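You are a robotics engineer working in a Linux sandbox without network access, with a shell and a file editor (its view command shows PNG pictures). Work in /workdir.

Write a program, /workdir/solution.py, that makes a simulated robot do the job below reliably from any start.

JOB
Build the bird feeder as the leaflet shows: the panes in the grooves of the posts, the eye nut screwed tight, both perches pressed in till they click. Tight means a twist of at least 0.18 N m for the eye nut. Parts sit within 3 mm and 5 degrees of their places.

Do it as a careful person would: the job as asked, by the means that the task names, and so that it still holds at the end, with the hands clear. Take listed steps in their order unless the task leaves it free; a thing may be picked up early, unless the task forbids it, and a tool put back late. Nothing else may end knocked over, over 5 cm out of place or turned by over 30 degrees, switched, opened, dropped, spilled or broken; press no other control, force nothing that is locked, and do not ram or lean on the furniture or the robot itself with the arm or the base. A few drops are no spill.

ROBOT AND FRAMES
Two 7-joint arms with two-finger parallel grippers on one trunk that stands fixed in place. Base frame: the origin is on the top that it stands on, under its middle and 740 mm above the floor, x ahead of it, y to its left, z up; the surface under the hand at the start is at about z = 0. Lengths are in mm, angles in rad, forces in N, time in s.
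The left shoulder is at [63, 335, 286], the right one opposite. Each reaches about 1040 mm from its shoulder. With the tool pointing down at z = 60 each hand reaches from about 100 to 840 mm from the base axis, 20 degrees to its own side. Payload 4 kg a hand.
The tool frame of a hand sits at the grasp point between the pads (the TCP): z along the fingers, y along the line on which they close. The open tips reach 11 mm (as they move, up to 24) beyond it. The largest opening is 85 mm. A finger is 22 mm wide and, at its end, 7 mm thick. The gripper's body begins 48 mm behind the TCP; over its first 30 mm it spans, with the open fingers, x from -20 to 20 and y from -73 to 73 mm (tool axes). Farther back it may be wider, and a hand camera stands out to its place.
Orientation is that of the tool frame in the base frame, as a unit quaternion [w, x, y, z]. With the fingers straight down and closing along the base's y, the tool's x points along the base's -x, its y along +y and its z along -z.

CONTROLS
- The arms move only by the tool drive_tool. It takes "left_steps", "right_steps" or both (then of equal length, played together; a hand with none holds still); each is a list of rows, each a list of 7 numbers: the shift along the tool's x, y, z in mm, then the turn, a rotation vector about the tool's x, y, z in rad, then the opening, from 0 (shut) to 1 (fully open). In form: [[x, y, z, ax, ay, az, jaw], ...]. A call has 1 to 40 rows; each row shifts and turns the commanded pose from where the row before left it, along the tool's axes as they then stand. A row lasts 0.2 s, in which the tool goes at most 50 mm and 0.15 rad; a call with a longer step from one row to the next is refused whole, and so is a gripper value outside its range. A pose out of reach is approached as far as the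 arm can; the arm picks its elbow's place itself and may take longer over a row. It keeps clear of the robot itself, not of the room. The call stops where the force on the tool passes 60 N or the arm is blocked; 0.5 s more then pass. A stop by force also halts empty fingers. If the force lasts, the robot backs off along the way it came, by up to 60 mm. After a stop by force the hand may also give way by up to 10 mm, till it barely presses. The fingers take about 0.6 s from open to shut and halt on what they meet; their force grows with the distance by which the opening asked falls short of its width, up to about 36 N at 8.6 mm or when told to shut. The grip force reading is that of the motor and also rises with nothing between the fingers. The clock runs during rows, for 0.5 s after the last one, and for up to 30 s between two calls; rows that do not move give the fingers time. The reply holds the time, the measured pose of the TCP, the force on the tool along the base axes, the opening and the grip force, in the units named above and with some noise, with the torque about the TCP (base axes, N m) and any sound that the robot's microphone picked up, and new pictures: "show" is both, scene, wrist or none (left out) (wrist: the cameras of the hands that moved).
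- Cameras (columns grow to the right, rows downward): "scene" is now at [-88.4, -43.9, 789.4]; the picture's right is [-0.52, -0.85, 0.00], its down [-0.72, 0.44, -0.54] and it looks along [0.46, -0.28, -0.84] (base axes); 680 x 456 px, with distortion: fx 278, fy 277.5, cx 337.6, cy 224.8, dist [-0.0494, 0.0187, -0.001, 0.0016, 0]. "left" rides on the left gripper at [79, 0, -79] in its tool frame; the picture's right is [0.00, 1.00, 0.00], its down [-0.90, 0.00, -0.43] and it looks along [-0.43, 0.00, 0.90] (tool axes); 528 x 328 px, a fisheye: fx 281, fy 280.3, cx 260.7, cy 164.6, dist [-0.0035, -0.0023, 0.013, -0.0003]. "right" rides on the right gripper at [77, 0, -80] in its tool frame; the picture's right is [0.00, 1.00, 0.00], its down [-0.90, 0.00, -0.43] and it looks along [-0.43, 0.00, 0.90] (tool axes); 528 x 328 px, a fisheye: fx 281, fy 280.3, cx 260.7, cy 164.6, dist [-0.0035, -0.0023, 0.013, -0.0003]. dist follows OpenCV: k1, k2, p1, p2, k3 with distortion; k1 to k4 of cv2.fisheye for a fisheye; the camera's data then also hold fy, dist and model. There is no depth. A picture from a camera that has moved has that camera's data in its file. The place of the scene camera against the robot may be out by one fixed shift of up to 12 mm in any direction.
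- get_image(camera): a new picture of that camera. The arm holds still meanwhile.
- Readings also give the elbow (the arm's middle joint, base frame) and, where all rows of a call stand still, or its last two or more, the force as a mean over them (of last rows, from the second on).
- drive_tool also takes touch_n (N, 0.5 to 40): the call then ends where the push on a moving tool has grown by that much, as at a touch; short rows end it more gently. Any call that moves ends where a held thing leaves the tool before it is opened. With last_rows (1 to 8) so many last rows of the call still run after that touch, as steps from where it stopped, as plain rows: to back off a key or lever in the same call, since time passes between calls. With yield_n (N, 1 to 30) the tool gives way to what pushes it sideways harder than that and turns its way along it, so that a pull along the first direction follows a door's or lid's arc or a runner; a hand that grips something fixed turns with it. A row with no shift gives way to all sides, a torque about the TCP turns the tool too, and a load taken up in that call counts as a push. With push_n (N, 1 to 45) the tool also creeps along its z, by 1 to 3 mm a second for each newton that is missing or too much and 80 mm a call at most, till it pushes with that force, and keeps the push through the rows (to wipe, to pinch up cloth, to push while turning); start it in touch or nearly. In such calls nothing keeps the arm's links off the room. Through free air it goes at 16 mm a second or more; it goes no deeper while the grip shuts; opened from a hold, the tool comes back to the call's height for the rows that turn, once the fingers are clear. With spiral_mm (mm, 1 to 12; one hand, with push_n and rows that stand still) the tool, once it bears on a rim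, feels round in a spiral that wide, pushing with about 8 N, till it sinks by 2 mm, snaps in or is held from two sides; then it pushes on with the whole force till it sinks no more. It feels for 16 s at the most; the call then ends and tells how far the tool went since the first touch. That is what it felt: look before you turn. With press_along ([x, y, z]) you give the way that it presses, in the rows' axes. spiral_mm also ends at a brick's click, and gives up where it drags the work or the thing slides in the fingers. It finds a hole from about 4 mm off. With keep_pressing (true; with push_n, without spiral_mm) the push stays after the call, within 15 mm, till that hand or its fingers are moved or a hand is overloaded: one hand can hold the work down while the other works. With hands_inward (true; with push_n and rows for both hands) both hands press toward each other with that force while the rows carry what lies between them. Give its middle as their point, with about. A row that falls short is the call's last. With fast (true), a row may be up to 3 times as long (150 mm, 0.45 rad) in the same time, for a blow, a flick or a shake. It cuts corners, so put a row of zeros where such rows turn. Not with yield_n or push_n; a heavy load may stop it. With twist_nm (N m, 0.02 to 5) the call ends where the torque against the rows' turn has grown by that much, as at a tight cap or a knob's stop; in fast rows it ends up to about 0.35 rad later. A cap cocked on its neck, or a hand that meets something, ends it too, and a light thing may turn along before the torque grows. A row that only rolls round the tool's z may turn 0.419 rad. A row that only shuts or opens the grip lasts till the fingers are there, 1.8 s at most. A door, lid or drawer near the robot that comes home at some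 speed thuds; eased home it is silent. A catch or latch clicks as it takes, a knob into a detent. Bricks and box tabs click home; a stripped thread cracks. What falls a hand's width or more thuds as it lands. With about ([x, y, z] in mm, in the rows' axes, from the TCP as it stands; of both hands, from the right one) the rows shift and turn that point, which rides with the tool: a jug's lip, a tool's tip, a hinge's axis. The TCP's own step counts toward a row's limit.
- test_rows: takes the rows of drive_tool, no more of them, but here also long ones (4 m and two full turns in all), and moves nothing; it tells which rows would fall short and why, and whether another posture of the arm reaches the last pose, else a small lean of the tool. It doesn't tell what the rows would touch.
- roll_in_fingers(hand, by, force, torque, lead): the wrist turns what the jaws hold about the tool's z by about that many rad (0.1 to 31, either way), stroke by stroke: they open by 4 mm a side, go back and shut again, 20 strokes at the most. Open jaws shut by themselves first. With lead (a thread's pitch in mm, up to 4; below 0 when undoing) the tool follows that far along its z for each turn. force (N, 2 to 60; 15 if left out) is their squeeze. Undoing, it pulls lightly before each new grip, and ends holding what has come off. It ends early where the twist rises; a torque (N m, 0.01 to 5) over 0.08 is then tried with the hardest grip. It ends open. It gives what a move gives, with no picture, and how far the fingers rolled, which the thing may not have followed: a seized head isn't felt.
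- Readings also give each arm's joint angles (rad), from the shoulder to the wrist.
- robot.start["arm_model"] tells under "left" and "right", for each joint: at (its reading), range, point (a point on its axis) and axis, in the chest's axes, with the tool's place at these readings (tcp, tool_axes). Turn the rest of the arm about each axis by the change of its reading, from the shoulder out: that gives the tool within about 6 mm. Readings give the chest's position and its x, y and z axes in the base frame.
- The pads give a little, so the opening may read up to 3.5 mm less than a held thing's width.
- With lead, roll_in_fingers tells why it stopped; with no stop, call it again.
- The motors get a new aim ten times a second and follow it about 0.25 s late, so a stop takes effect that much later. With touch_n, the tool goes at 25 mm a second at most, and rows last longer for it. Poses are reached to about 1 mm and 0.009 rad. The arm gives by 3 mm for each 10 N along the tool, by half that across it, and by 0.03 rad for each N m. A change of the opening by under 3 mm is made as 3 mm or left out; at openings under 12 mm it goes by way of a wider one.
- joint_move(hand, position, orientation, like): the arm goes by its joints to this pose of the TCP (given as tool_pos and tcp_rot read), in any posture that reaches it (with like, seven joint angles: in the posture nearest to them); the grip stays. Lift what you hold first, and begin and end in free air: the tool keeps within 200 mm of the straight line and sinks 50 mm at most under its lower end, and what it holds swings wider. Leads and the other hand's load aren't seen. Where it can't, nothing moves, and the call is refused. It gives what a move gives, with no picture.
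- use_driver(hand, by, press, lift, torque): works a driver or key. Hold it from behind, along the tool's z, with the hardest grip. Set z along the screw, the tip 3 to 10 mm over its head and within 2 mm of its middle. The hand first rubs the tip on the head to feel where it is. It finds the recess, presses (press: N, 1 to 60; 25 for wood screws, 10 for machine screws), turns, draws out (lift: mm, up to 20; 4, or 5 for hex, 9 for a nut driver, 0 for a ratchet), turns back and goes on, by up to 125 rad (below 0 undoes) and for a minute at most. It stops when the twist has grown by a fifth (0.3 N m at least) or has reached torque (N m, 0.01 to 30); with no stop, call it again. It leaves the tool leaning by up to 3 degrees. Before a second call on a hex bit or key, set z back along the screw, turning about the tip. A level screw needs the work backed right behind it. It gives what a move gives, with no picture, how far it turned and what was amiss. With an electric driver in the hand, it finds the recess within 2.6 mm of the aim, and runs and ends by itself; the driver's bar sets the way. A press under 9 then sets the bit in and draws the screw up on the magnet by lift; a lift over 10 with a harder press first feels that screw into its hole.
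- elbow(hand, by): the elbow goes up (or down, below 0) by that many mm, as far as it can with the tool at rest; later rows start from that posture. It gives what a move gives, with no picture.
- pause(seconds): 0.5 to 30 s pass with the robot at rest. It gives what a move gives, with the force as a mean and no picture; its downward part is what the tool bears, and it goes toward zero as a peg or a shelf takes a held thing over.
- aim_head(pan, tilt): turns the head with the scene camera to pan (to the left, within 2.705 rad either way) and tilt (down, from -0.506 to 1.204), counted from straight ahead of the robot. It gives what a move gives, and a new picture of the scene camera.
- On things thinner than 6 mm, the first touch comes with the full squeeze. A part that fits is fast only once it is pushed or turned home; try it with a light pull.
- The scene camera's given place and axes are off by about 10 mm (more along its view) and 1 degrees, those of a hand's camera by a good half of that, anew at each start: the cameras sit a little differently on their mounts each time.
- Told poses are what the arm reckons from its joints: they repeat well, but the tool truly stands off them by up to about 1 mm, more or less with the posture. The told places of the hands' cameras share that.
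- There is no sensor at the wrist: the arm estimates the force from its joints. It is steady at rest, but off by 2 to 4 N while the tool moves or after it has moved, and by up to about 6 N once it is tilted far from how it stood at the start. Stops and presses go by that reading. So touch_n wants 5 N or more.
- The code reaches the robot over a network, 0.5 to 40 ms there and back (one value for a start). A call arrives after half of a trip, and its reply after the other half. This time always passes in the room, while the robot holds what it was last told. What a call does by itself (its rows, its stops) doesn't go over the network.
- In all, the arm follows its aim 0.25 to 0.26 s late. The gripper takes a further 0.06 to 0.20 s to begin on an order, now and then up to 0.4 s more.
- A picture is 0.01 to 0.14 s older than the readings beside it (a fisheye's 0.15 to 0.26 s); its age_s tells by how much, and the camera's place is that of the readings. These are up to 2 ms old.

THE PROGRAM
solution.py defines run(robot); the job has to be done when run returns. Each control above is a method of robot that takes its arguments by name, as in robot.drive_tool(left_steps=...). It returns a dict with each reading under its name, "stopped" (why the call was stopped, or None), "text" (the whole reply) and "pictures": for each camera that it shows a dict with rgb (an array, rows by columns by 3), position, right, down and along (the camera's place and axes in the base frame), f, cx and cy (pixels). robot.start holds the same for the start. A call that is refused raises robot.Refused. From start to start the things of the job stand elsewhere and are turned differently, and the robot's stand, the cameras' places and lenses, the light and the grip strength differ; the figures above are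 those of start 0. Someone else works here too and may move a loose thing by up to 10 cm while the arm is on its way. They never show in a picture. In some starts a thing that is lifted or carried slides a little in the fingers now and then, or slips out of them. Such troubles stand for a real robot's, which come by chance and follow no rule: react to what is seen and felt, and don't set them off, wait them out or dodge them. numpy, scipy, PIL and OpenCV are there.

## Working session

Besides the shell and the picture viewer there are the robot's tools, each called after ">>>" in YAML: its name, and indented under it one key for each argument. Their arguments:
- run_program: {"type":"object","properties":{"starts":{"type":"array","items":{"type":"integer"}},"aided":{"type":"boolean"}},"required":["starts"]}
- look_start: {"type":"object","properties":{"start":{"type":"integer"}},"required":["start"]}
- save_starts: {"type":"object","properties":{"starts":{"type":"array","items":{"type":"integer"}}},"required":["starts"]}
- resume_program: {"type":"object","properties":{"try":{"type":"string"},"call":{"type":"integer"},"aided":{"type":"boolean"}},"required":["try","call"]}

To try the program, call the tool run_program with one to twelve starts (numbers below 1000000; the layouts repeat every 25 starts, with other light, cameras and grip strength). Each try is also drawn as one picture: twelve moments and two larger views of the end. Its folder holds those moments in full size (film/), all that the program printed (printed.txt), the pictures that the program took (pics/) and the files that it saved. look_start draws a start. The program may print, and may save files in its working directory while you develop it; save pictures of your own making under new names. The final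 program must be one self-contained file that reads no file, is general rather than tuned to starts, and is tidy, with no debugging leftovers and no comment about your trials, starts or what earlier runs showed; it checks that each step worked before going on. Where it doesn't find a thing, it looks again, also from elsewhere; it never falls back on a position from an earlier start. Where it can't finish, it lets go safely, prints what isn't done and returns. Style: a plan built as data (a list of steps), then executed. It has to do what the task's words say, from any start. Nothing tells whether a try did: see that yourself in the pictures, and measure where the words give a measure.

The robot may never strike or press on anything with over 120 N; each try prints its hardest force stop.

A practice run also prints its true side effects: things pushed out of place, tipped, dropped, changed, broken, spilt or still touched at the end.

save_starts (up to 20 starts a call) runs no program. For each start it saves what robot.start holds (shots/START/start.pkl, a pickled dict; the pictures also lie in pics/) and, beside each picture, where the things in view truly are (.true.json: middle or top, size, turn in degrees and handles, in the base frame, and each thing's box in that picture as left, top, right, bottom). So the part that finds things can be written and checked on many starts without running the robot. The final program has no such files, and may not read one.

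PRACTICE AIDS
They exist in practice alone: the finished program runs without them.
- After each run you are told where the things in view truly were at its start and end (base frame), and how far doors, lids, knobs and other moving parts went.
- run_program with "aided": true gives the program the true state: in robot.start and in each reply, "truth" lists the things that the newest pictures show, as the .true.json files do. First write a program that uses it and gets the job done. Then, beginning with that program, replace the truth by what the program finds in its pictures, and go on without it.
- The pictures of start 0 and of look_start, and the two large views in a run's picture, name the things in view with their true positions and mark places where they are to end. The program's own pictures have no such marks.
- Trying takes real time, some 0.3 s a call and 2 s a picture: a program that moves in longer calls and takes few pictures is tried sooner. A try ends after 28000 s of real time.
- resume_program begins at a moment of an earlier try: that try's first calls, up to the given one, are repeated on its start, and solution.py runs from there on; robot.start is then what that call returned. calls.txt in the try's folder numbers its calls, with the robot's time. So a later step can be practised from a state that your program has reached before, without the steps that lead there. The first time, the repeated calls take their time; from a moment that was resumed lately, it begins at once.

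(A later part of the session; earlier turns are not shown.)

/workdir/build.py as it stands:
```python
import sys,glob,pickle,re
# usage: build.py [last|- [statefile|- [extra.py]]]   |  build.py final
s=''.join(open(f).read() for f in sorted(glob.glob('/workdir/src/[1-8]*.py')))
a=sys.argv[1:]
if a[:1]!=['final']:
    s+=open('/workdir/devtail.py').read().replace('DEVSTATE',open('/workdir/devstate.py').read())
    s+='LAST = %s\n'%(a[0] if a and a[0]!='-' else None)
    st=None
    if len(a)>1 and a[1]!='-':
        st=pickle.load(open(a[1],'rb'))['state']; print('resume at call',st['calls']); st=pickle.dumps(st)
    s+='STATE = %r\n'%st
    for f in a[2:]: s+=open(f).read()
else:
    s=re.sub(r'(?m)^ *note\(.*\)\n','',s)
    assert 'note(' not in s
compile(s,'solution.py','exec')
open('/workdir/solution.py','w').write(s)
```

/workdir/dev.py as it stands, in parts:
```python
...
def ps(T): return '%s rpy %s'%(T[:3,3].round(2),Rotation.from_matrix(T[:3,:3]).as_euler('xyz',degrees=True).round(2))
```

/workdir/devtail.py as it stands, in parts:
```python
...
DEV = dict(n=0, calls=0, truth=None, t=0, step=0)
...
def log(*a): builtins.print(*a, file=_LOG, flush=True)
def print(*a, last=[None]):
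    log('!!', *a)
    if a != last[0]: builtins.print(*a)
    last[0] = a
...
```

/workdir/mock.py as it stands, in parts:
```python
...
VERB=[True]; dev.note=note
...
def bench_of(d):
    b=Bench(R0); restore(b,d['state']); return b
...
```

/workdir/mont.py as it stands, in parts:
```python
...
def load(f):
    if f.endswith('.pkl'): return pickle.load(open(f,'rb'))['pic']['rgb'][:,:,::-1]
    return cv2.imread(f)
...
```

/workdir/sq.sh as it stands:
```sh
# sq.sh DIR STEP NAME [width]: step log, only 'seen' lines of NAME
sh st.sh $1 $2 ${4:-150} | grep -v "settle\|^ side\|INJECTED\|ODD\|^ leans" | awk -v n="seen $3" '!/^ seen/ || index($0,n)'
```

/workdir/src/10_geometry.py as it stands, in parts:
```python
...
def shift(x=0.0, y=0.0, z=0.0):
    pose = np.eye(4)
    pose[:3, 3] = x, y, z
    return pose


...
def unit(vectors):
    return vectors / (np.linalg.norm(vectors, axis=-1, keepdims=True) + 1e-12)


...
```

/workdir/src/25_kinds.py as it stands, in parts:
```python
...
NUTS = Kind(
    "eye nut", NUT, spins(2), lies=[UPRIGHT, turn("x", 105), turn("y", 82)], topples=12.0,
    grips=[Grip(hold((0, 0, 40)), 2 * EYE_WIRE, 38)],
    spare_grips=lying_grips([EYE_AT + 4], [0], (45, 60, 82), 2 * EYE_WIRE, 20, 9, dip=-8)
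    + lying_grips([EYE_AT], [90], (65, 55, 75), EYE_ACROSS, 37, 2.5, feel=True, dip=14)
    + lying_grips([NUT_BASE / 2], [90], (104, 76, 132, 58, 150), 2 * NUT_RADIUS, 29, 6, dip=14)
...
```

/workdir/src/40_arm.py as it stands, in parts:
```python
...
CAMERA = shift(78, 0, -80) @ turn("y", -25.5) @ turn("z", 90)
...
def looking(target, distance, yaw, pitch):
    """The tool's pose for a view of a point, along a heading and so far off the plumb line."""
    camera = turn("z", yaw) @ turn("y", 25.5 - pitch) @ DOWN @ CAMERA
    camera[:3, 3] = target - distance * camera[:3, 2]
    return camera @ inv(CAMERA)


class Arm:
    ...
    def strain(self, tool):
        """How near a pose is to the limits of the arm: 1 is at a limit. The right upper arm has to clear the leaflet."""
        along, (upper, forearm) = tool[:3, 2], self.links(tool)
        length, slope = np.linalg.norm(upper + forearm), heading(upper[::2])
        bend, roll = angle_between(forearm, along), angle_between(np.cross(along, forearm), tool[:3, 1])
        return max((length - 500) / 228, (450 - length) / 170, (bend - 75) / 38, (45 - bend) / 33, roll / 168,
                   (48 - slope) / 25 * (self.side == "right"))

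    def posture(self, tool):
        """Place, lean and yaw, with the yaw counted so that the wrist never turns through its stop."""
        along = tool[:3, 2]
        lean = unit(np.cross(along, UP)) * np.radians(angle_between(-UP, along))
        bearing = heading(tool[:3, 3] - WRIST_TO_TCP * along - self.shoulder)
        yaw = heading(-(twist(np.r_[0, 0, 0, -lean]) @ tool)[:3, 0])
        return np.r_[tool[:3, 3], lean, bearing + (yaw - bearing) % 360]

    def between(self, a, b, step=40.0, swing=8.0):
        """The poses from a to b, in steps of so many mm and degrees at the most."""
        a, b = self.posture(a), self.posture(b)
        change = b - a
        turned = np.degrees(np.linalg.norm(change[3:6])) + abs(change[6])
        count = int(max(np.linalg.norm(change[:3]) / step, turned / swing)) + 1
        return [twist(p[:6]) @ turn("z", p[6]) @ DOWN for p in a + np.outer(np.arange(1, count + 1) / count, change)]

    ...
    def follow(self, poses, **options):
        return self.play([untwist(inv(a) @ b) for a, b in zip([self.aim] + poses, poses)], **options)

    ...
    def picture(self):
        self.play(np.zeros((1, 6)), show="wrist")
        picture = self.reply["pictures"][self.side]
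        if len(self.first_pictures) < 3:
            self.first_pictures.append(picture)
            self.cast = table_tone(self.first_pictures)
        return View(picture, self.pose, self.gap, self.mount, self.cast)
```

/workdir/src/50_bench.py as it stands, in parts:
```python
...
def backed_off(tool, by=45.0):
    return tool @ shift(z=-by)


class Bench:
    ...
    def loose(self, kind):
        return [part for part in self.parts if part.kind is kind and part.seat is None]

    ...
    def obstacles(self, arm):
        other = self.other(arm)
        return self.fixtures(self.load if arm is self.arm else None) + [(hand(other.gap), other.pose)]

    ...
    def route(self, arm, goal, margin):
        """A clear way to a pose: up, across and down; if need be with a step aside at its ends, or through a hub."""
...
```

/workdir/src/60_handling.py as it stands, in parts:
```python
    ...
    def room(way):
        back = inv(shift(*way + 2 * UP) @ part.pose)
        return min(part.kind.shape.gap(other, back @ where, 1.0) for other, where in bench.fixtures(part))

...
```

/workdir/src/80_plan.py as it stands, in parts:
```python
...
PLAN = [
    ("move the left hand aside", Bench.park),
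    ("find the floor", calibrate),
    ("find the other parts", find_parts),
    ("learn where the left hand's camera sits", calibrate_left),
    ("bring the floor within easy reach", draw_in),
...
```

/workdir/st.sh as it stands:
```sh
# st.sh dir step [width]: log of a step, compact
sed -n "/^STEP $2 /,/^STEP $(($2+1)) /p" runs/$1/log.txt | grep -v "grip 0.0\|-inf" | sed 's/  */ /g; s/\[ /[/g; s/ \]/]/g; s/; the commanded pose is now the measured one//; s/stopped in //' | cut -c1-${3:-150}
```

```bash
cd /workdir; sh sq.sh 048_start168 15 "eye nut" 190 | head -50; grep -n "ODD" runs/048_start168/log.txt | head -20 | cut -c1-200
```

```text
STEP 15 start the eye nut on the rod after call 499 t 1170.9 cpu 182
 grip 3.0 right 5.98 0 [494.73 -24.13 48.45] [-179.7 0.9 86.1] [521.36 -249.82 237.27] [180. -0. -62.9] 0.0
 seen eye nut v[171] 0.84 moved [-0.23 0.22 0.05] [-0. -0.1 -1.4] -> [494.68 -24.53 8.5] [-0.4 -1. -95.3]
 gripped 5.6 [0.03 -0.3 -0.4]
INJECT eye nut 4 25 [499.78 -67.41 78.41] [-0. -1. -123.3]
 seen eye nut: none
 seen eye nut v[172, 173, 174] 0.85 moved [9.93 36.23 -65.4] [69.1 92. 60.3] -> [523.96 -96.55 13.18] [105.9 8.1 -23.1]
 seen eye nut v[175, 176, 177] 0.85 moved [-0.67 -0.01 -0.56] [-1.2 2. 0.7] -> [523.59 -95.79 13.41] [104.9 7. -21.3]
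 grip 3.0 right 5.04 42 [519.31 -98.55 33.77] [172.5 -0.9 65.] [578.22 -727.08 32.12] [172.5 -0.9 39.5] 0.0
 seen eye nut v[178] 0.82 moved [-0.14 0.13 -0.03] [0.3 0.1 0.6] -> [523.72 -95.78 13.28] [-104.5 -6.4 158.5]
 gripped 19.2 [0.92 0.08 -0.55]
 held eye nut v[179] 0.86 moved [-0.5 0.83 -0.34] [0.2 0.1 0.1] -> [583.88 -726.67 25.89] [-104.6 -7.2 132.9] 6.6 5.6 0.0
 [538 t1260] touch [578.7, -726.9, 34.4] f [-0.9, 1.0, 1.9] m [-0.11, 0.04, 0.05] row 6 (right hand)
 entered True 0.96 [-0.9 1. 1.9] [0. 0.] [-0.5 -0.95 -0.34]
 seen eye nut v[180, 181, 182] 0.86 moved [0.47 -0.55 0.67] [1. -0.7 -0.1] -> [582.4 -726.66 12.18] [-104. -6.9 133.9]
 grip 3.0 right -1.02 223 [559.15 -749.21 25.58] [180. -45. 50.] [471.84 75.82 36.33] [-165.6 58.2 -167.] 0.0
 seen eye nut v[183] 0.85 moved [-0.37 0.05 -0.24] [-0.1 0.4 0.1] -> [582.83 -726.76 12.15] [-104. -6.9 133.4]
 gripped 27.3 [0.4 -0.59 1.89]
 held eye nut v[184] 0.94 moved [0.42 -2.15 -1.15] [-3.3 -0.2 -0.4] -> [490.91 75.42 22.25] [-3.3 -0.1 -95.3] 10.8 12.5 1.0
 [561 t1316] touch [474.2, 75.8, 37.7] f [0.9, -2.7, 2.3] m [0.26, 0.55, 0.3] row 6 (right hand)
 entered True 2.02 [0.9 -2.7 2.3] [0. 0.] [-0.32 -0.07 1.75]
 grip 3.0 right 6.0 0 [492.64 75.28 48.7] [179.9 0. 85.2] [521.36 -249.82 237.27] [180. -0. -62.9] 0.0
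 seen eye nut v[185] 0.94 moved [-1.7 2.43 0.06] [-0. -0.2 3.4] -> [495.25 76.74 8.76] [0.1 -0.2 -91.4]
 seen eye nut v[185, 186, 187, 188] 0.80 moved [-0.01 -0.21 -0.12] [-0.1 -0.1 1.3] -> [495.04 76.75 8.64] [0. -0.3 -90.1]
 gripped 5.6 [-0.06 -0.24 -0.56]
 [578 t1357] heard: thud
INJECT eye nut 22 30 [516.81 -199.44 215.04] [-0.1 0.2 140.5]
 seen eye nut v[189, 190, 191] 0.00 moved [-37.58 41.03 -17.46] [0.5 0. -23.1] -> [519.76 -255.01 197.6] [0.3 0.2 117.4]
 seen eye nut v[189, 190, 191] 0.76 moved [4.97 -93.24 -212.62] [-7.4 2. -56.6] -> [573.17 -124.35 2.65] [-7.4 -1.7 83.9]
 seen eye nut v[192, 193, 194] 0.71 moved [1.28 24.19 12.85] [111.2 11. -3.] -> [547.77 -120.66 12.29] [104.3 6.4 89.3]
 grip 3.0 right 0.97 180 [565.12 -120.76 26.02] [180. 30. 100.] [571.37 -737.78 25.1] [179.5 23.5 -158.2] 0.0
 [595 t1415] row 20 (right hand): the force on the tool passed its limit at 79 N (the readings are from after the stop)
!! start the eye nut on the rod: the right hand met something on its way
!! start the eye nut on the rod: no grip fits the eye nut
 seen eye nut v[198, 199, 200] 0.00 moved [21.77 187.22 -30.07] [-95.7 52.8 49.] -> [565.34 -78.08 197.52] [0.2 0.2 151.8]
 seen eye nut v[198, 199, 200] 0.78 moved [83.91 -8.35 -98.38] [-1.2 3.5 -2.8] -> [451.44 -34.25 18.97] [103.6 8.3 93.4]
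 seen eye nut v[201, 202, 203] 0.58 moved [0.77 -4.45 1.4] [1.8 0.7 0.2] -> [451.75 -34.14 14.25] [105.5 7.9 94.]
!! start the eye nut on the rod: no grip fits the eye nut
 seen eye nut v[204, 205, 206] 0.78 moved [-4.25 -0.98 0.42] [-1.1 7.6 -1.8] -> [452.2 -38.48 13.79] [105.5 7.7 101.9]
 seen eye nut v[207, 208, 209] 0.83 moved [-0.58 -0.14 0.15] [-1. 2.7 -0.7] -> [452.43 -39.04 13.69] [104.9 7.7 104.7]
 seen eye nut v[210, 211, 212] 0.85 moved [-0.08 0.12 -0.16] [-0.3 0.9 -0.3] -> [452.33 -39.13 13.86] [104.7 7.7 105.6]
 elbow 20.39 5.19 [535.7 194.2 107.6] [-180. -15.2 47.9] [535.06 193.86 107.66] [-180. -15.5 47.8]
 elbow 12.92 6.72 [553.7 193. 108.6] [-179.7 8.3 -72.3] [553.8 192.9 108.4] [-179.7 8.2 -72.4]
 shove [14.74 -23.8 -0.06] [0. 0. 0.] [511.18 5.32 34.25] [179.7 -44.9 -58.]
 shoved [13.72 -23.22 -0.15] [-1.6 2.8 0.6]
!! start the eye nut on the rod: no grip fits the eye nut
 seen eye nut v[219, 220, 221] 0.80 moved [-1. -0.71 0.33] [-0.5 0.5 -0.] -> [452.75 -40.15 13.22] [104.3 7.6 106.1]
 grip 3.0 right 2.93 77 [453.21 -36.86 35.9] [171.4 -27.4 20.1] [559.37 -750.88 34.19] [171.4 -27.4 67.3] 0.0
 seen eye nut v[222] 0.67 moved [-1.5 -0.04 0.72] [-0. 1.9 -0.5] -> [453.83 -41.42 13.21] [104.6 7.6 108.1]
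 gripped 18.9 [1.2 0.44 0.21]
41:      [65 t171] ODD left [1.2, 0.3, 0.4, 2.3, -2.6, 0.3, -0.6] [394.0, -87.4, 217.4]
43:      [67 t172] ODD left [1.2, 0.3, 0.4, 2.3, -2.6, 0.3, -0.6] [394.1, -87.4, 217.4]
50:      [75 t185] ODD left [1.2, 0.3, 0.4, 2.3, -2.6, 0.3, -0.6] [394.1, -87.4, 217.4]
60:      [84 t200] ODD left [1.2, 0.3, 0.4, 2.3, -2.6, 0.3, -0.6] [394.2, -87.3, 217.4]
67:      [93 t214] ODD left [1.2, 0.3, 0.4, 2.3, -2.6, 0.3, -0.6] [394.1, -87.4, 217.4]
103:      [148 t345] ODD left [1.3, 0.3, 0.5, 2.3, -2.6, 0.3, -0.6] [396.8, -87.7, 213.2]
105:      [149 t346] ODD left [1.3, 0.3, 0.5, 2.3, -2.6, 0.3, -0.6] [395.7, -87.6, 214.6]
107:      [150 t346] ODD left [1.3, 0.3, 0.5, 2.3, -2.5, 0.3, -0.6] [394.6, -87.8, 215.8]
109:      [152 t348] ODD left [1.3, 0.3, 0.5, 2.3, -2.5, 0.3, -0.6] [394.6, -87.9, 215.8]
116:      [160 t361] ODD left [1.3, 0.3, 0.5, 2.3, -2.5, 0.3, -0.6] [394.6, -87.8, 215.8]
135:      [183 t407] ODD left [1.3, 0.3, 0.5, 2.3, -2.5, 0.3, -0.6] [394.6, -87.9, 215.8]
142:      [191 t420] ODD left [1.3, 0.3, 0.5, 2.3, -2.5, 0.3, -0.6] [394.6, -87.8, 215.8]
152:      [200 t439] ODD left [1.3, 0.3, 0.5, 2.3, -2.5, 0.3, -0.6] [394.6, -87.9, 215.8]
159:      [206 t446] ODD left [1.3, 0.3, 0.5, 2.3, -2.5, 0.3, -0.6] [394.6, -87.9, 215.8]
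164:      [209 t450] ODD left [1.3, 0.3, 0.5, 2.3, -2.5, 0.3, -0.6] [394.6, -87.9, 215.8]
180:      [238 t522] ODD left [1.3, 0.3, 0.6, 2.3, -2.5, 0.3, -0.7] [393.6, -88.2, 216.6]
182:      [240 t523] ODD left [1.3, 0.3, 0.6, 2.3, -2.5, 0.3, -0.7] [393.8, -87.8, 216.5]
189:      [248 t538] ODD left [1.3, 0.3, 0.6, 2.3, -2.5, 0.3, -0.7] [393.8, -87.7, 216.5]
199:      [257 t554] ODD left [1.3, 0.3, 0.6, 2.3, -2.5, 0.3, -0.7] [393.8, -87.7, 216.5]
207:      [266 t572] ODD left [1.3, 0.3, 0.6, 2.3, -2.5, 0.3, -0.7] [393.7, -87.8, 216.5]
```

```bash
cd /workdir; sed -n '/^STEP 15 /,/^STEP 16 /p' runs/048_start168/log.txt | sed -n '28,52p' | sed 's/  */ /g' | cut -c1-200; sed -n '588,600p' runs/048_start168/calls.txt | cut -c1-220; cat mock.py | head -80; cat devstate.py
```

```text
 [561 t1316] touch [474.2, 75.8, 37.7] f [0.9, -2.7, 2.3] m [0.26, 0.55, 0.3] row 6 (right hand)
 entered True 2.02 [ 0.9 -2.7 2.3] [0. 0.] [-0.32 -0.07 1.75]
 grip 3.0 right 6.0 0 [492.64 75.28 48.7 ] [179.9 0. 85.2] [ 521.36 -249.82 237.27] [180. -0. -62.9] 0.0
 seen eye nut v[185] 0.94 moved [-1.7 2.43 0.06] [-0. -0.2 3.4] -> [495.25 76.74 8.76] [ 0.1 -0.2 -91.4]
 seen eye nut v[185, 186, 187, 188] 0.80 moved [-0.01 -0.21 -0.12] [-0.1 -0.1 1.3] -> [495.04 76.75 8.64] [ 0. -0.3 -90.1]
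 gripped 5.6 [-0.06 -0.24 -0.56]
 [578 t1357] heard: thud
INJECT eye nut 22 30 [ 516.81 -199.44 215.04] [ -0.1 0.2 140.5]
!! start the eye nut on the rod: INJECTED
 seen floor v[189, 190, 191] 0.85 moved [-0.36 0.01 -0.09] [0.2 0. 0.2] -> [ 521.07 -249.94 0.19] [ 0.1 0. -2.7]
 seen eye nut v[189, 190, 191] 0.00 moved [-37.58 41.03 -17.46] [ 0.5 0. -23.1] -> [ 519.76 -255.01 197.6 ] [ 0.3 0.2 117.4]
 seen eye nut v[189, 190, 191] 0.76 moved [ 4.97 -93.24 -212.62] [ -7.4 2. -56.6] -> [ 573.17 -124.35 2.65] [-7.4 -1.7 83.9]
 seen eye nut v[192, 193, 194] 0.71 moved [ 1.28 24.19 12.85] [111.2 11. -3. ] -> [ 547.77 -120.66 12.29] [104.3 6.4 89.3]
 grip 3.0 right 0.97 180 [ 565.12 -120.76 26.02] [180. 30. 100.] [ 571.37 -737.78 25.1 ] [ 179.5 23.5 -158.2] 0.0
 [595 t1415] stopped in row 20 (right hand): the force on the tool passed its limit at 79 N (the readings are from after the stop); the commanded pose is now the measured one
!! start the eye nut on the rod: the right hand met something on its way
 seen floor v[195, 196, 197] 0.85 moved [ 36.42 169.08 -0.72] [-0.2 0.4 34.4] -> [565.44 -82.76 -0.14] [-0. 0.3 31.7]
 settle False [ 0. -0.7 -2.2]
!! start the eye nut on the rod: no grip fits the eye nut
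 seen floor v[198, 199, 200] 0.80 moved [0.05 0.13 0.34] [ 0. -0.1 -0. ] -> [565.41 -82.62 0.2 ] [ 0. 0.2 31.7]
 seen eye nut v[198, 199, 200] 0.00 moved [ 21.77 187.22 -30.07] [-95.7 52.8 49. ] -> [565.34 -78.08 197.52] [ 0.2 0.2 151.8]
 seen eye nut v[198, 199, 200] 0.78 moved [ 83.91 -8.35 -98.38] [-1.2 3.5 -2.8] -> [451.44 -34.25 18.97] [103.6 8.3 93.4]
 seen eye nut v[201, 202, 203] 0.58 moved [ 0.77 -4.45 1.4 ] [1.8 0.7 0.2] -> [451.75 -34.14 14.25] [105.5 7.9 94. ]
!! start the eye nut on the rod: no grip fits the eye nut
 seen floor v[204, 205, 206] 0.81 moved [0.09 0.23 0.2 ] [ 0.1 -0. 0.1] -> [565.37 -82.38 0.41] [ 0.1 0.2 31.8]
588 1380.9 s drive_tool
589 1381.6 s drive_tool
590 1384.4 s drive_tool
591 1385.2 s drive_tool
592 1391.5 s drive_tool
593 1392.3 s drive_tool
594 1401.1 s drive_tool
595 1414.8 s drive_tool
596 1416.1 s drive_tool
597 1418.8 s drive_tool
598 1420.0 s drive_tool
599 1424.1 s drive_tool
600 1424.8 s drive_tool
from tr import *
DEV=dict(calls=0,n=0,step=0)
exec(open('/workdir/devstate.py').read())
import dev
def note(what,*a):
    if VERB[0]: print('  ',what,*[ps(x) if getattr(x,'shape',0)==(4,4) else x if not isinstance(x,(Part,list)) else '' for x in a])
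VERB=[True]; dev.note=note
class R0:
    start=ld('/workdir/shots/0/start.pkl')
def bench_of(d):
    b=Bench(R0); restore(b,d['state']); return b
def truth_bench(s):
    V,T=load(s); b=Bench(R0); K=dict(floor=FLOORS,cone=CONES,post=POSTS,pane=PANES,roof=ROOFS,nut=NUTS,perch=PERCHES,rack=RACKS,tray=BOARDS)
    for k,P in T:
        p=[p for p in b.parts if p.kind is K[k] and p.lost][0]; p.pose=p.home=P; p.lost=False
    b.left.pose=b.left.aim=b.left.parked; b.arm.pose=b.arm.aim=V[13].tool
    return b
def go(b,T):
    o=b.other(b.arm); o.pose=o.aim=o.parked
    r=b.route(b.arm,T,14.0); m=''
    if r is None: r=b.route(b.arm,T,6.0); m='m6' if r else 'NOROUTE'
    b.arm.pose=b.arm.aim=T; return m
def simulate(b,kind):
    parts=sorted(b.loose(kind),key=lambda p:(p.pose is not p.home,np.linalg.norm(p.middle-b.floor.middle)))
    G=(seats,homes,lay_bys,turnabouts); L=list(itertools.product(G,parts,kind.hands))
    if os.environ.get('ORDER')=='B': L.sort(key=lambda x:x[1].pose is x[1].home)
    for goals,part,side in L:
        b.arm=getattr(b,side); c=choose_grip(b,part,goals(b,part))
        if c: break
    else: return None,'NOGRIP'
    g,P,tg=c; was=part.pose is part.home; part.pose=P; b.arm.opening=b.arm.gap=g.opening; o=[go(b,backed_off(P@g.pose))]
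    b.load,b.grip,b.in_hand,b.target=part,g,inv(g.pose),tg; b.arm.gap=g.width; b.arm.pose=b.arm.aim=raised(P@g.pose,30)
    o.append(go(b,raised(mouth_of(b),HOVER)@g.pose).replace('NOROUTE','NOCARRY')); b.load=None; part.pose=tg.pose
    if tg.base is b.floor: part.seat=tg.place
    if tg.base is None:
        up=part.pose[2,:3]; flat=max(((kind.lies[0]@spin)[2,:3] for spin in spins(4)),key=lambda w:w@up)
        if angle_between(up,flat)>kind.topples+1: flat=max(((lie@spin)[2,:3] for lie in kind.lies for spin in spins(24 if kind is CONES else 4)),key=lambda w:w@up)
        R=part.pose@twist(np.r_[0,0,0,unit(np.cross(flat,up))*np.radians(angle_between(flat,up))]); part.pose=raised(R,-apply(R,kind.shape.skin)[:,2].min())
    b.arm.gap=g.opening; b.arm.pose=b.arm.aim=backed_off(raised(tg.pose,tg.short)@g.pose,35)
    return was,'%s:%s%d%s'%(goals.__name__[:4],side[0],([*kind.grips,*kind.spare_grips,g]).index(g),''.join(o))
if __name__=='__main__':
    VERB[0]=len(sys.argv)==2
    for s in ([int(a) for a in sys.argv[1:]] or S12):
        b=truth_bench(s); t=time.time()
        print(s,*[simulate(b,kind)[1].replace('seat:','') for kind in [CONES]+[POSTS]*4+[PANES]*4+[ROOFS,NUTS,PERCHES,PERCHES]],'%.0fs'%(time.time()-t),flush=True)
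ALL = [FLOORS, CONES, POSTS, PANES, ROOFS, NUTS, PERCHES, RACKS, BOARDS]
def state(b):
    b.things(); ix = lambda p: None if p is None else b.parts.index(p); cp = lambda x: None if x is None else x.copy(); t = b.target
    return dict(parts=[(ALL.index(p.kind), p.pose.copy(), cp(p.seat)) for p in b.parts if not p.lost], all=[(p.pose.copy(), p.lost, cp(p.seat), cp(p.home)) for p in b.parts],
                load=ix(b.load), in_hand=b.in_hand, unchecked=ix(b.unchecked), side=b.arm.side, grip=b.grip and (b.grip.pose, b.grip.width, b.grip.opening, b.grip.feel), target=t and (ix(t.base), t.place, t.entry, t.short),
                arms=[(a.mount.copy(), a.cast, a.opening, a.aim, a.landings, a.pose, a.gap) for a in (b.right, b.left)], fast=[p.fast for p in b.parts], sounds=list(b.sounds), calls=DEV['calls'], n=DEV['n'], step=DEV['step'])
def restore(b, s):
    for p, q in zip(b.parts, s['all']): p.pose, p.lost, p.seat, p.home = q
    at = lambda i: None if i is None else b.parts[i]
    for p, f in zip(b.parts, s.get('fast', ())): p.fast = f
    b.arm = getattr(b, s.get('side', 'right')); b.sounds[:] = s.get('sounds', [])
    b.load, b.in_hand, b.unchecked = at(s['load']), s['in_hand'], at(s['unchecked'])
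    b.grip = s['grip'] and Grip(*s['grip'][:4]); b.target = s['target'] and Target(at(s['target'][0]), *s['target'][1:])
    for a, q in zip((b.right, b.left), s['arms']):
        a.mount[:], a.cast, a.opening, a.aim, a.landings, a.pose, a.gap = q
        if a.cast is not None: a.first_pictures = [None] * 3
```

```bash
cd /workdir; cat dev.py | head -30; cat > t28.py <<'E'
from mock import *
VERB[0]=True
v=lv('048_start168',194); b=bench_of(v.d); print(v.d['call'], ps(b.arm.aim), b.arm.side, ps(b.left.pose), b.arm.gap,b.arm.opening)
nut=b.loose(NUTS)[0]
P=shift(547.77,-120.66,12.29); P[:3,:3]=Rotation.from_euler('xyz',[104.3,6.4,89.3],degrees=True).as_matrix(); nut.pose=P; nut.lost=False
T=shift(565.12,-120.76,26.02); T[:3,:3]=Rotation.from_euler('xyz',[180,30,100],degrees=True).as_matrix()
above=backed_off(T); arm=b.arm; arm.opening=40
print('steep',unit(nut.middle - (above @ CAMERA)[:3, 3])[2])
tools=[]
for aside in (0, 60, -60, 120, -120):
    over = (looking(nut.middle, far, arm.posture(above)[6] + aside, pitch) for pitch in (20, 35) for far in (190, 240, 290))
    tools += itertools.islice(filter(b.fits, over), len(tools) < 2)
for g in [above]+tools:
    r=b.route(arm,g,14.0) or b.route(arm,g,6.0)
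    print('goal',ps(g)); [print('   ',ps(p),arm.posture(p)[6].round(),round(arm.strain(p),2)) for p in r]
print(arm.posture(arm.aim))
E
OMP_NUM_THREADS=1 python t28.py
```

```text
import glob,pickle,os,sys,time
_src=''.join(open(f).read() for f in sorted(glob.glob('/workdir/src/[1-8]*.py')))
exec(compile(_src,'SRC','exec'))
np.set_printoptions(precision=2,suppress=True,linewidth=170)
def ld(f): return pickle.load(open(f,'rb'))
def oldview(f,mount):
    d=ld(f); T=shift(*d['p']); T[:3,:3]=d['R']; return View(d['pic'],T,d['gap'],mount)
def show(view,items,sc=3,crop=True,reach=1.5,pad=12):
    im=cv2.resize(view.rgb[:,:,::-1].clip(0,255).astype(np.uint8),None,fx=sc,fy=sc,interpolation=cv2.INTER_CUBIC); al=[]
    for i,(sh,po) in enumerate(items):
        P,px,n,l=view.outline(sh,po,items[:i]+items[i+1:])
        if not len(px): continue
        off,cl=view.edges(px,n,reach); al.append(px)
        for p,o,c in zip(px,off,cl):
            cv2.circle(im,tuple(int(round(a*16)) for a in (p+.5)*sc-.5),20,(0,255,0) if abs(o)<.5 and c>.15 else (0,255,255) if abs(o)<1.2 and c>.15 else (255,0,255),-1,cv2.LINE_AA,4)
    if crop and al:
        a=np.vstack(al); lo=((a.min(0)-pad).clip(0)*sc).astype(int); hi=((a.max(0)+pad)*sc).astype(int); im=im[lo[1]:hi[1],lo[0]:hi[0]]
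    return im
def sheet(ims,out='/workdir/v/a.png',W=1600):
    rows=[];cur=[]
    for im in ims:
        if cur and sum(i.shape[1] for i in cur)+im.shape[1]>W: rows.append(cur);cur=[]
        cur.append(im[:,:W])
    rows.append(cur)
    R=[]
    for r in rows:
        h=max(i.shape[0] for i in r); x=np.hstack([np.pad(i,((0,h-i.shape[0]),(0,0),(0,0))) for i in r]); R.append(x)
    w=max(x.shape[1] for x in R)
    cv2.imwrite(out,np.vstack([np.pad(x,((0,0),(0,w-x.shape[1]),(0,0))) for x in R]))
def ps(T): return '%s rpy %s'%(T[:3,3].round(2),Rotation.from_matrix(T[:3,:3]).as_euler('xyz',degrees=True).round(2))
593 [ 570.89 -122.93  112.47] rpy [-179.97   -3.5   -98.05] right [440.5 480.8 329.1] rpy [179.77  -0.    -0.11] 85.2 85.0
steep -0.5561952453916135
goal [561.21 -98.6   64.99] rpy [180.  30. 100.]
    [ 570.89 -122.93  172.47] rpy [-179.97   -3.5   -98.05] 82.0 0.73
    [561.21 -98.6  124.99] rpy [180.  30. 100.] 280.0 0.52
    [561.21 -98.6   64.99] rpy [180.  30. 100.] 280.0 0.49
goal [ 563.54 -109.46  146.18] rpy [180.   -5.5 100. ]
    [ 570.89 -122.93  172.47] rpy [-179.97   -3.5   -98.05] 82.0 0.73
    [ 563.54 -109.46  176.18] rpy [180.   -5.5 100. ] 280.0 0.49
    [ 563.54 -109.46  146.18] rpy [180.   -5.5 100. ] 280.0 0.49
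goal [ 538.19 -111.4   193.16] rpy [180.   -5.5 160. ]
    [ 570.89 -122.93  172.47] rpy [-179.97   -3.5   -98.05] 82.0 0.73
    [ 538.19 -111.4   193.16] rpy [180.   -5.5 160. ] 340.0 0.83
[ 570.89 -122.93  112.47   -0.06    0.01    0.     81.95]
```

```bash
cd /workdir; cat x6.py; cat > x9.py <<'E'

DEV['verbose'] = True
def _probe(b):
    T=shift(565.12,-120.76,26.02); T[:3,:3]=Rotation.from_euler('xyz',[180,30,100],degrees=True).as_matrix()
    arm=b.arm; arm.opening=40; log(arm.reply['right_joint angles'])
    r=b.route(arm,backed_off(T),14.0); log(r is None); r = r or b.route(arm,backed_off(T),6.0)
    poses=[arm.aim]
    for g in r: poses+=arm.between(poses[-1],g,45.0)+[g]
    for k in range(1,len(poses),3):
        s=arm.follow(poses[k:k+3]); log(k, ps(poses[min(k+2,len(poses)-1)]), arm.reply['right_elbow'])
        if s: break
    arm.picture()
PLAN[15]=('probe',_probe)
E
python build.py 16 runs/048_start168/v194.pkl x9.py
```

```text
DEV['verbose']=True
resume at call 593
```

>>> resume_program:
  try: "048_start168"
  call: 593

```text
start 168: the program ran to its end; ended at 1407 s after 13 calls; force stops 0; side effects: none; picture: runs/049_start168/film.png
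truly, at the start (base frame, mm): bird feeder floor middle [522.0, -249.0, 101.0], turned 87.0 degrees; seed cone middle [631.0, -24.0, 28.0], turned 85.0 degrees; grooved post middle [632.0, -605.0, 76.0], turned 88.0 degrees; feeder pane middle [436.0, -439.0, 58.0], turned 88.0 degrees; grooved post middle [635.0, -540.0, 76.0], turned 88.0 degrees; feeder pane middle [431.0, -563.0, 58.0], turned 88.0 degrees; grooved post middle [637.0, -476.0, 76.0], turned 178.0 degrees; feeder pane middle [535.0, -442.0, 58.0], turned 88.0 degrees; grooved post middle [639.0, -411.0, 76.0], turned -2.0 degrees; feeder pane middle [531.0, -566.0, 58.0], turned 88.0 degrees; feeder roof middle [477.0, 118.0, 42.0], turned 85.0 degrees; eye nut middle [495.0, -24.0, 27.0], turned 85.0 degrees; round perch middle [607.0, 113.0, 21.0], turned 85.0 degrees; round perch middle [657.0, 109.0, 21.0], turned 85.0 degrees; leaflet middle [250.0, -214.0, 133.0], turned 90.0 degrees; cream parts board middle [533.0, 74.0, 11.0], turned 85.0 degrees
truly, at the end (base frame, mm): bird feeder floor middle [522.0, -249.0, 101.0], turned 87.0 degrees; seed cone middle [523.0, -249.0, 38.0], turned 175.0 degrees; grooved post middle [566.0, -297.0, 68.0], turned 87.0 degrees; feeder pane middle [525.0, -203.0, 80.0], turned 177.0 degrees; grooved post middle [474.0, -293.0, 68.0], turned -3.0 degrees; feeder pane middle [568.0, -252.0, 80.0], turned -92.0 degrees; grooved post middle [571.0, -205.0, 68.0], turned 179.0 degrees; feeder pane middle [476.0, -247.0, 80.0], turned 87.0 degrees; grooved post middle [478.0, -201.0, 68.0], turned -92.0 degrees; feeder pane middle [520.0, -295.0, 80.0], turned 178.0 degrees; feeder roof middle [522.0, -250.0, 161.0], turned 87.0 degrees; eye nut middle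 [567.0, -121.0, 7.0], turned -90.0 degrees; round perch middle [607.0, 113.0, 21.0], turned 85.0 degrees; round perch middle [657.0, 109.0, 21.0], turned 85.0 degrees; cream parts board middle [533.0, 74.0, 11.0], turned 85.0 degrees; leaflet middle [250.0, -214.0, 133.0], turned 90.0 degrees
END after call 606 cpu 2
```

```bash
cd /workdir; sed 's/  */ /g' runs/049_start168/log.txt | cut -c1-220
```

```text
STEP 15 probe after call 593 t 0 cpu 1
[0.632, 0.789, 0.403, 1.368, -0.262, 1.066, -1.913]
False
 <594> drive_tool {} 3 [570.7, -123.3, 173.1] [-0.2, -0.8, 0.5] [0.14, 0.03, -0.16] [0.639, 0.719, 0.424, 1.295, -0.236, 1.204, -1.929] None
1 [ 570.89 -122.93 172.47] [-180. -3.5 -98.1] [288.0, -169.0, 600.9]
 <595> drive_tool {} 3 [569.8, -120.2, 167.5] [1.7, -0.2, 0.3] [0.06, 0.26, -0.08] [0.634, 0.731, 0.356, 1.278, -0.138, 1.206, -1.66] None
4 [ 569.89 -120.41 167.56] [178.8 -6. -77.5] [291.1, -167.1, 596.9]
 <596> drive_tool {} 3 [569.4, -117.9, 163.5] [-0.9, -0.2, 0.6] [0.07, -0.15, 0.08] [0.621, 0.742, 0.284, 1.264, -0.047, 1.21, -1.381] None
7 [ 568.89 -117.89 162.65] [175.8 -7.8 -56.8] [295.1, -168.0, 595.0]
 <597> drive_tool {} 3 [567.7, -115.6, 157.0] [0.1, -0.5, -0.1] [0.04, 0.13, -0.02] [0.611, 0.754, 0.213, 1.262, 0.045, 1.208, -1.107] None
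10 [ 567.89 -115.38 157.73] [171.4 -7.9 -36. ] [299.9, -169.0, 591.9]
 <598> drive_tool {} 3 [566.7, -112.7, 152.6] [0.4, -0.2, 1.1] [0.05, 0.21, 0.01] [0.609, 0.768, 0.147, 1.253, 0.143, 1.218, -0.836] None
13 [ 566.89 -112.86 152.82] [166.8 -5.7 -15.4] [304.0, -166.9, 588.0]
 <599> drive_tool {} 3 [566.3, -110.8, 147.9] [0.4, -0.9, 0.9] [0.07, 0.05, -0.06] [0.597, 0.791, 0.077, 1.234, 0.232, 1.244, -0.55] None
16 [ 565.88 -110.34 147.91] [162.9 -1.2 4.6] [311.0, -166.0, 580.9]
 <600> drive_tool {} 3 [564.8, -108.6, 143.1] [0.1, 1.0, 0.3] [-0.13, 0.16, 0.01] [0.59, 0.817, 0.01, 1.213, 0.319, 1.279, -0.267] None
19 [ 564.88 -107.83 143. ] [160.8 5.4 24. ] [318.0, -164.0, 574.0]
 <601> drive_tool {} 3 [564.0, -105.4, 137.6] [0.8, 0.5, 0.2] [-0.02, 0.22, 0.08] [0.583, 0.843, -0.056, 1.199, 0.405, 1.307, 0.021] None
22 [ 563.88 -105.31 138.09] [161.4 13.1 43.2] [325.0, -161.9, 566.0]
 <602> drive_tool {} 3 [562.6, -102.9, 133.3] [0.4, 0.2, 0.6] [0.0, 0.29, -0.03] [0.579, 0.873, -0.119, 1.18, 0.485, 1.351, 0.312] None
25 [ 562.88 -102.8 133.18] [165.2 20.9 63.1] [331.9, -158.0, 557.1]
 <603> drive_tool {} 3 [561.4, -99.7, 127.7] [0.6, -0.3, 1.1] [0.11, 0.26, 0.04] [0.583, 0.908, -0.175, 1.159, 0.567, 1.395, 0.607] None
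28 [ 561.88 -100.28 128.27] [172.9 27.3 84.6] [339.0, -152.2, 546.0]
 <604> drive_tool {} 3 [561.6, -98.9, 124.9] [0.7, -0.7, 0.0] [0.12, 0.34, 0.08] [0.578, 0.93, -0.213, 1.141, 0.614, 1.428, 0.813] None
31 [561.21 -98.6 124.99] [180. 30. 100.] [345.0, -150.9, 538.0]
 <605> drive_tool {} 3 [561.0, -98.5, 64.8] [0.5, 0.2, -1.5] [-0.11, 0.25, 0.01] [0.574, 1.014, -0.22, 1.18, 0.649, 1.33, 0.744] None
34 [561.21 -98.6 64.99] [180. 30. 100.] [362.0, -141.0, 509.1]
 <606> drive_tool {'show': 'wrist'} 1 [561.1, -98.5, 65.2] [0.5, 0.2, -1.4] [-0.11, 0.25, 0.02] [0.574, 1.012, -0.22, 1.182, 0.649, 1.328, 0.744] None
!! END after call 606 cpu 2
```

```bash
cd /workdir; cat > solution.py <<'E'
def run(robot):
    s=robot.start
    print({k:v for k,v in s.items() if k.startswith(('right','left_tool')) or k in('t','stopped')})
E
ls runs/048_start168/film; python - <<'E'
import pickle
for n in (192,193,194,195):
    d=pickle.load(open('/workdir/runs/048_start168/v%03d.pkl'%n,'rb')); print(n,d['call'],d['tool'][:3,3])
E
```

```text
00_0s.png
01_52s.png
02_114s.png
03_191s.png
04_304s.png
05_478s.png
06_663s.png
07_864s.png
08_1077s.png
09_1328s.png
10_1641s.png
11_1948s.png
192 589 [ 564.  -108.8  111. ]
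193 591 [ 581.5 -111.2  111.2]
194 593 [ 570.6 -123.1  112.9]
195 598 [ 481.5 -203.2  317.8]
```

>>> resume_program:
  try: "048_start168"
  call: 594

```text
start 168: the program ran to its end; ended at 1401 s after 0 calls; force stops 0; side effects: none; picture: runs/050_start168/film.png
truly, at the start (base frame, mm): bird feeder floor middle [522.0, -249.0, 101.0], turned 87.0 degrees; seed cone middle [631.0, -24.0, 28.0], turned 85.0 degrees; grooved post middle [632.0, -605.0, 76.0], turned 88.0 degrees; feeder pane middle [436.0, -439.0, 58.0], turned 88.0 degrees; grooved post middle [635.0, -540.0, 76.0], turned 88.0 degrees; feeder pane middle [431.0, -563.0, 58.0], turned 88.0 degrees; grooved post middle [637.0, -476.0, 76.0], turned 178.0 degrees; feeder pane middle [535.0, -442.0, 58.0], turned 88.0 degrees; grooved post middle [639.0, -411.0, 76.0], turned -2.0 degrees; feeder pane middle [531.0, -566.0, 58.0], turned 88.0 degrees; feeder roof middle [477.0, 118.0, 42.0], turned 85.0 degrees; eye nut middle [495.0, -24.0, 27.0], turned 85.0 degrees; round perch middle [607.0, 113.0, 21.0], turned 85.0 degrees; round perch middle [657.0, 109.0, 21.0], turned 85.0 degrees; leaflet middle [250.0, -214.0, 133.0], turned 90.0 degrees; cream parts board middle [533.0, 74.0, 11.0], turned 85.0 degrees
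truly, at the end (base frame, mm): bird feeder floor middle [522.0, -249.0, 101.0], turned 87.0 degrees; seed cone middle [523.0, -249.0, 38.0], turned 175.0 degrees; grooved post middle [566.0, -297.0, 68.0], turned 87.0 degrees; feeder pane middle [525.0, -203.0, 80.0], turned 177.0 degrees; grooved post middle [474.0, -293.0, 68.0], turned -3.0 degrees; grooved post middle [571.0, -205.0, 68.0], turned 179.0 degrees; feeder pane middle [476.0, -247.0, 80.0], turned 87.0 degrees; grooved post middle [478.0, -201.0, 68.0], turned -92.0 degrees; feeder pane middle [520.0, -295.0, 80.0], turned 178.0 degrees; feeder roof middle [522.0, -250.0, 161.0], turned 87.0 degrees; eye nut middle [567.0, -121.0, 7.0], turned -90.0 degrees; round perch middle [607.0, 113.0, 21.0], turned 85.0 degrees; round perch middle [657.0, 109.0, 21.0], turned 85.0 degrees; teal t-shirt middle [264.0, -745.0, 44.0], its own corners (two of the hem, then the upper outer ends) [[257.0, -748.0, 33.0], [251.0, -743.0, 7.0], [325.0, -756.0, 6.0], [181.0, -777.0, 6.0]], the middle of its top edge [262.0, -804.0, 7.0], 15% lying open; cream parts board middle [531.0, -504.0, 13.0], turned 88.0 degrees; splint basket middle [270.0, -752.0, 28.0], turned 90.0 degrees
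{'stopped': None, 't': 1401.1, 'left_tool_pos': [440.6, 480.2, 328.9], 'right_tool_pos': [399.8, -600.9, 329.9], 'right_tcp_rot': [-0.001, 1.0, -0.002, 0.001], 'right_wrist_force': [-0.3, 1.4, 0.9], 'right_moment': [-0.24, 0.01, 0.05], 'right_finger_gap': 85.2, 'right_grip_force': 0.0, 'right_joint angles': [-1.127, 0.37, -0.665, 1.41, 0.223, 1.436, 0.463], 'right_elbow': [117.1, -466.7, 680.0], "right joints allow a turn about the tool's z of": [3.84, -3.316]}
```

```bash
cd /workdir; cat >> t28.py <<'E'
print('---- from parked')
arm.aim=arm.pose=arm.parked
for g in [above]+tools[:1]:
    r=b.route(arm,g,14.0) or b.route(arm,g,6.0)
    print('goal',ps(g)); [print('   ',ps(p),arm.posture(p)[6].round(),round(arm.strain(p),2)) for p in r]
    poses=[arm.aim]
    for q in r: poses+=arm.between(poses[-1],q,45.0)+[q]
    for k,p in enumerate(poses): print(k,ps(p),[round(b.room(p,gap,b.obstacles(arm),60),1) for gap in (85,40)])
E
OMP_NUM_THREADS=1 python t28.py | sed -n '/from parked/,$p'
```

```text
---- from parked
goal [561.21 -98.6   64.99] rpy [180.  30. 100.]
    [561.21 -98.6  154.99] rpy [180.  30. 100.] 280.0 0.55
    [561.21 -98.6   64.99] rpy [180.  30. 100.] 280.0 0.49
0 [ 400. -600.  330.] rpy [180.   0.  -0.] [60, 60]
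1 [ 409.48 -570.51  319.71] rpy [178.24  -0.13   5.88] [60, 60]
2 [ 418.97 -541.01  309.41] rpy [176.47   0.11  11.76] [60, 60]
3 [ 428.45 -511.52  299.12] rpy [174.75   0.7   17.61] [60, 60]
4 [ 437.93 -482.02  288.82] rpy [173.14   1.65  23.43] [60, 60]
5 [ 447.42 -452.53  278.53] rpy [171.67   2.92  29.2 ] [60, 60]
6 [ 456.9  -423.04  268.23] rpy [170.41   4.5   34.92] [60, 60]
7 [ 466.38 -393.54  257.94] rpy [169.39   6.36  40.59] [60, 60]
8 [ 475.86 -364.05  247.64] rpy [168.65   8.45  46.22] [60, 60]
9 [ 485.35 -334.55  237.35] rpy [168.23  10.74  51.83] [np.float64(52.2), np.float64(36.9)]
10 [ 494.83 -305.06  227.05] rpy [168.17  13.19  57.45] [np.float64(32.9), np.float64(25.3)]
11 [ 504.31 -275.57  216.76] rpy [168.49  15.74  63.11] [np.float64(19.9), np.float64(8.9)]
12 [ 513.8  -246.07  206.46] rpy [169.23  18.34  68.84] [np.float64(14.9), np.float64(-3.5)]
13 [ 523.28 -216.58  196.17] rpy [170.41  20.94  74.69] [np.float64(14.6), np.float64(1.8)]
14 [ 532.76 -187.08  185.88] rpy [172.06  23.47  80.7 ] [np.float64(16.2), np.float64(6.8)]
15 [ 542.25 -157.59  175.58] rpy [174.2   25.87  86.9 ] [np.float64(19.2), np.float64(11.1)]
16 [ 551.73 -128.1   165.29] rpy [176.85  28.07  93.33] [np.float64(24.4), np.float64(15.7)]
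17 [561.21 -98.6  154.99] rpy [180.  30. 100.] [np.float64(32.1), np.float64(30.3)]
18 [561.21 -98.6  154.99] rpy [180.  30. 100.] [np.float64(32.1), np.float64(30.3)]
19 [561.21 -98.6  124.99] rpy [180.  30. 100.] [np.float64(39.8), np.float64(43.5)]
20 [561.21 -98.6   94.99] rpy [180.  30. 100.] [np.float64(46.0), np.float64(49.0)]
21 [561.21 -98.6   64.99] rpy [180.  30. 100.] [np.float64(34.9), np.float64(23.3)]
22 [561.21 -98.6   64.99] rpy [180.  30. 100.] [np.float64(34.9), np.float64(23.3)]
goal [ 563.54 -109.46  146.18] rpy [180.   -5.5 100. ]
    [ 563.54 -109.46  176.18] rpy [180.   -5.5 100. ] 280.0 0.49
    [ 563.54 -109.46  146.18] rpy [180.   -5.5 100. ] 280.0 0.49
0 [ 400. -600.  330.] rpy [180.   0.  -0.] [60, 60]
1 [ 411.68 -564.96  319.01] rpy [-179.61    0.02    7.14] [60, 60]
2 [ 423.36 -529.92  308.03] rpy [-179.22   -0.06   14.29] [60, 60]
3 [ 435.04 -494.88  297.04] rpy [-178.84   -0.23   21.43] [60, 60]
4 [ 446.73 -459.85  286.05] rpy [-178.51   -0.5    28.56] [60, 60]
5 [ 458.41 -424.81  275.06] rpy [-178.23   -0.85   35.7 ] [60, 60]
6 [ 470.09 -389.77  264.08] rpy [-178.02   -1.28   42.84] [60, 60]
7 [ 481.77 -354.73  253.09] rpy [-177.89   -1.77   49.97] [60, 60]
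8 [ 493.45 -319.69  242.1 ] rpy [-177.86   -2.3    57.1 ] [np.float64(40.4), np.float64(36.8)]
9 [ 505.13 -284.65  231.12] rpy [-177.93   -2.87   64.23] [np.float64(31.6), np.float64(15.0)]
10 [ 516.81 -249.61  220.13] rpy [-178.12   -3.45   71.37] [np.float64(15.9), np.float64(2.6)]
11 [ 528.49 -214.57  209.14] rpy [-178.42   -4.02   78.52] [np.float64(22.8), np.float64(7.1)]
12 [ 540.18 -179.54  198.15] rpy [-178.83   -4.57   85.67] [np.float64(24.8), np.float64(17.1)]
13 [ 551.86 -144.5   187.17] rpy [-179.36   -5.07   92.83] [np.float64(27.1), np.float64(20.3)]
14 [ 563.54 -109.46  176.18] rpy [180.   -5.5 100. ] [np.float64(36.3), np.float64(40.0)]
15 [ 563.54 -109.46  176.18] rpy [180.   -5.5 100. ] [np.float64(36.3), np.float64(40.0)]
16 [ 563.54 -109.46  146.18] rpy [180.   -5.5 100. ] [np.float64(33.4), np.float64(33.5)]
17 [ 563.54 -109.46  146.18] rpy [180.   -5.5 100. ] [np.float64(33.4), np.float64(33.5)]
```

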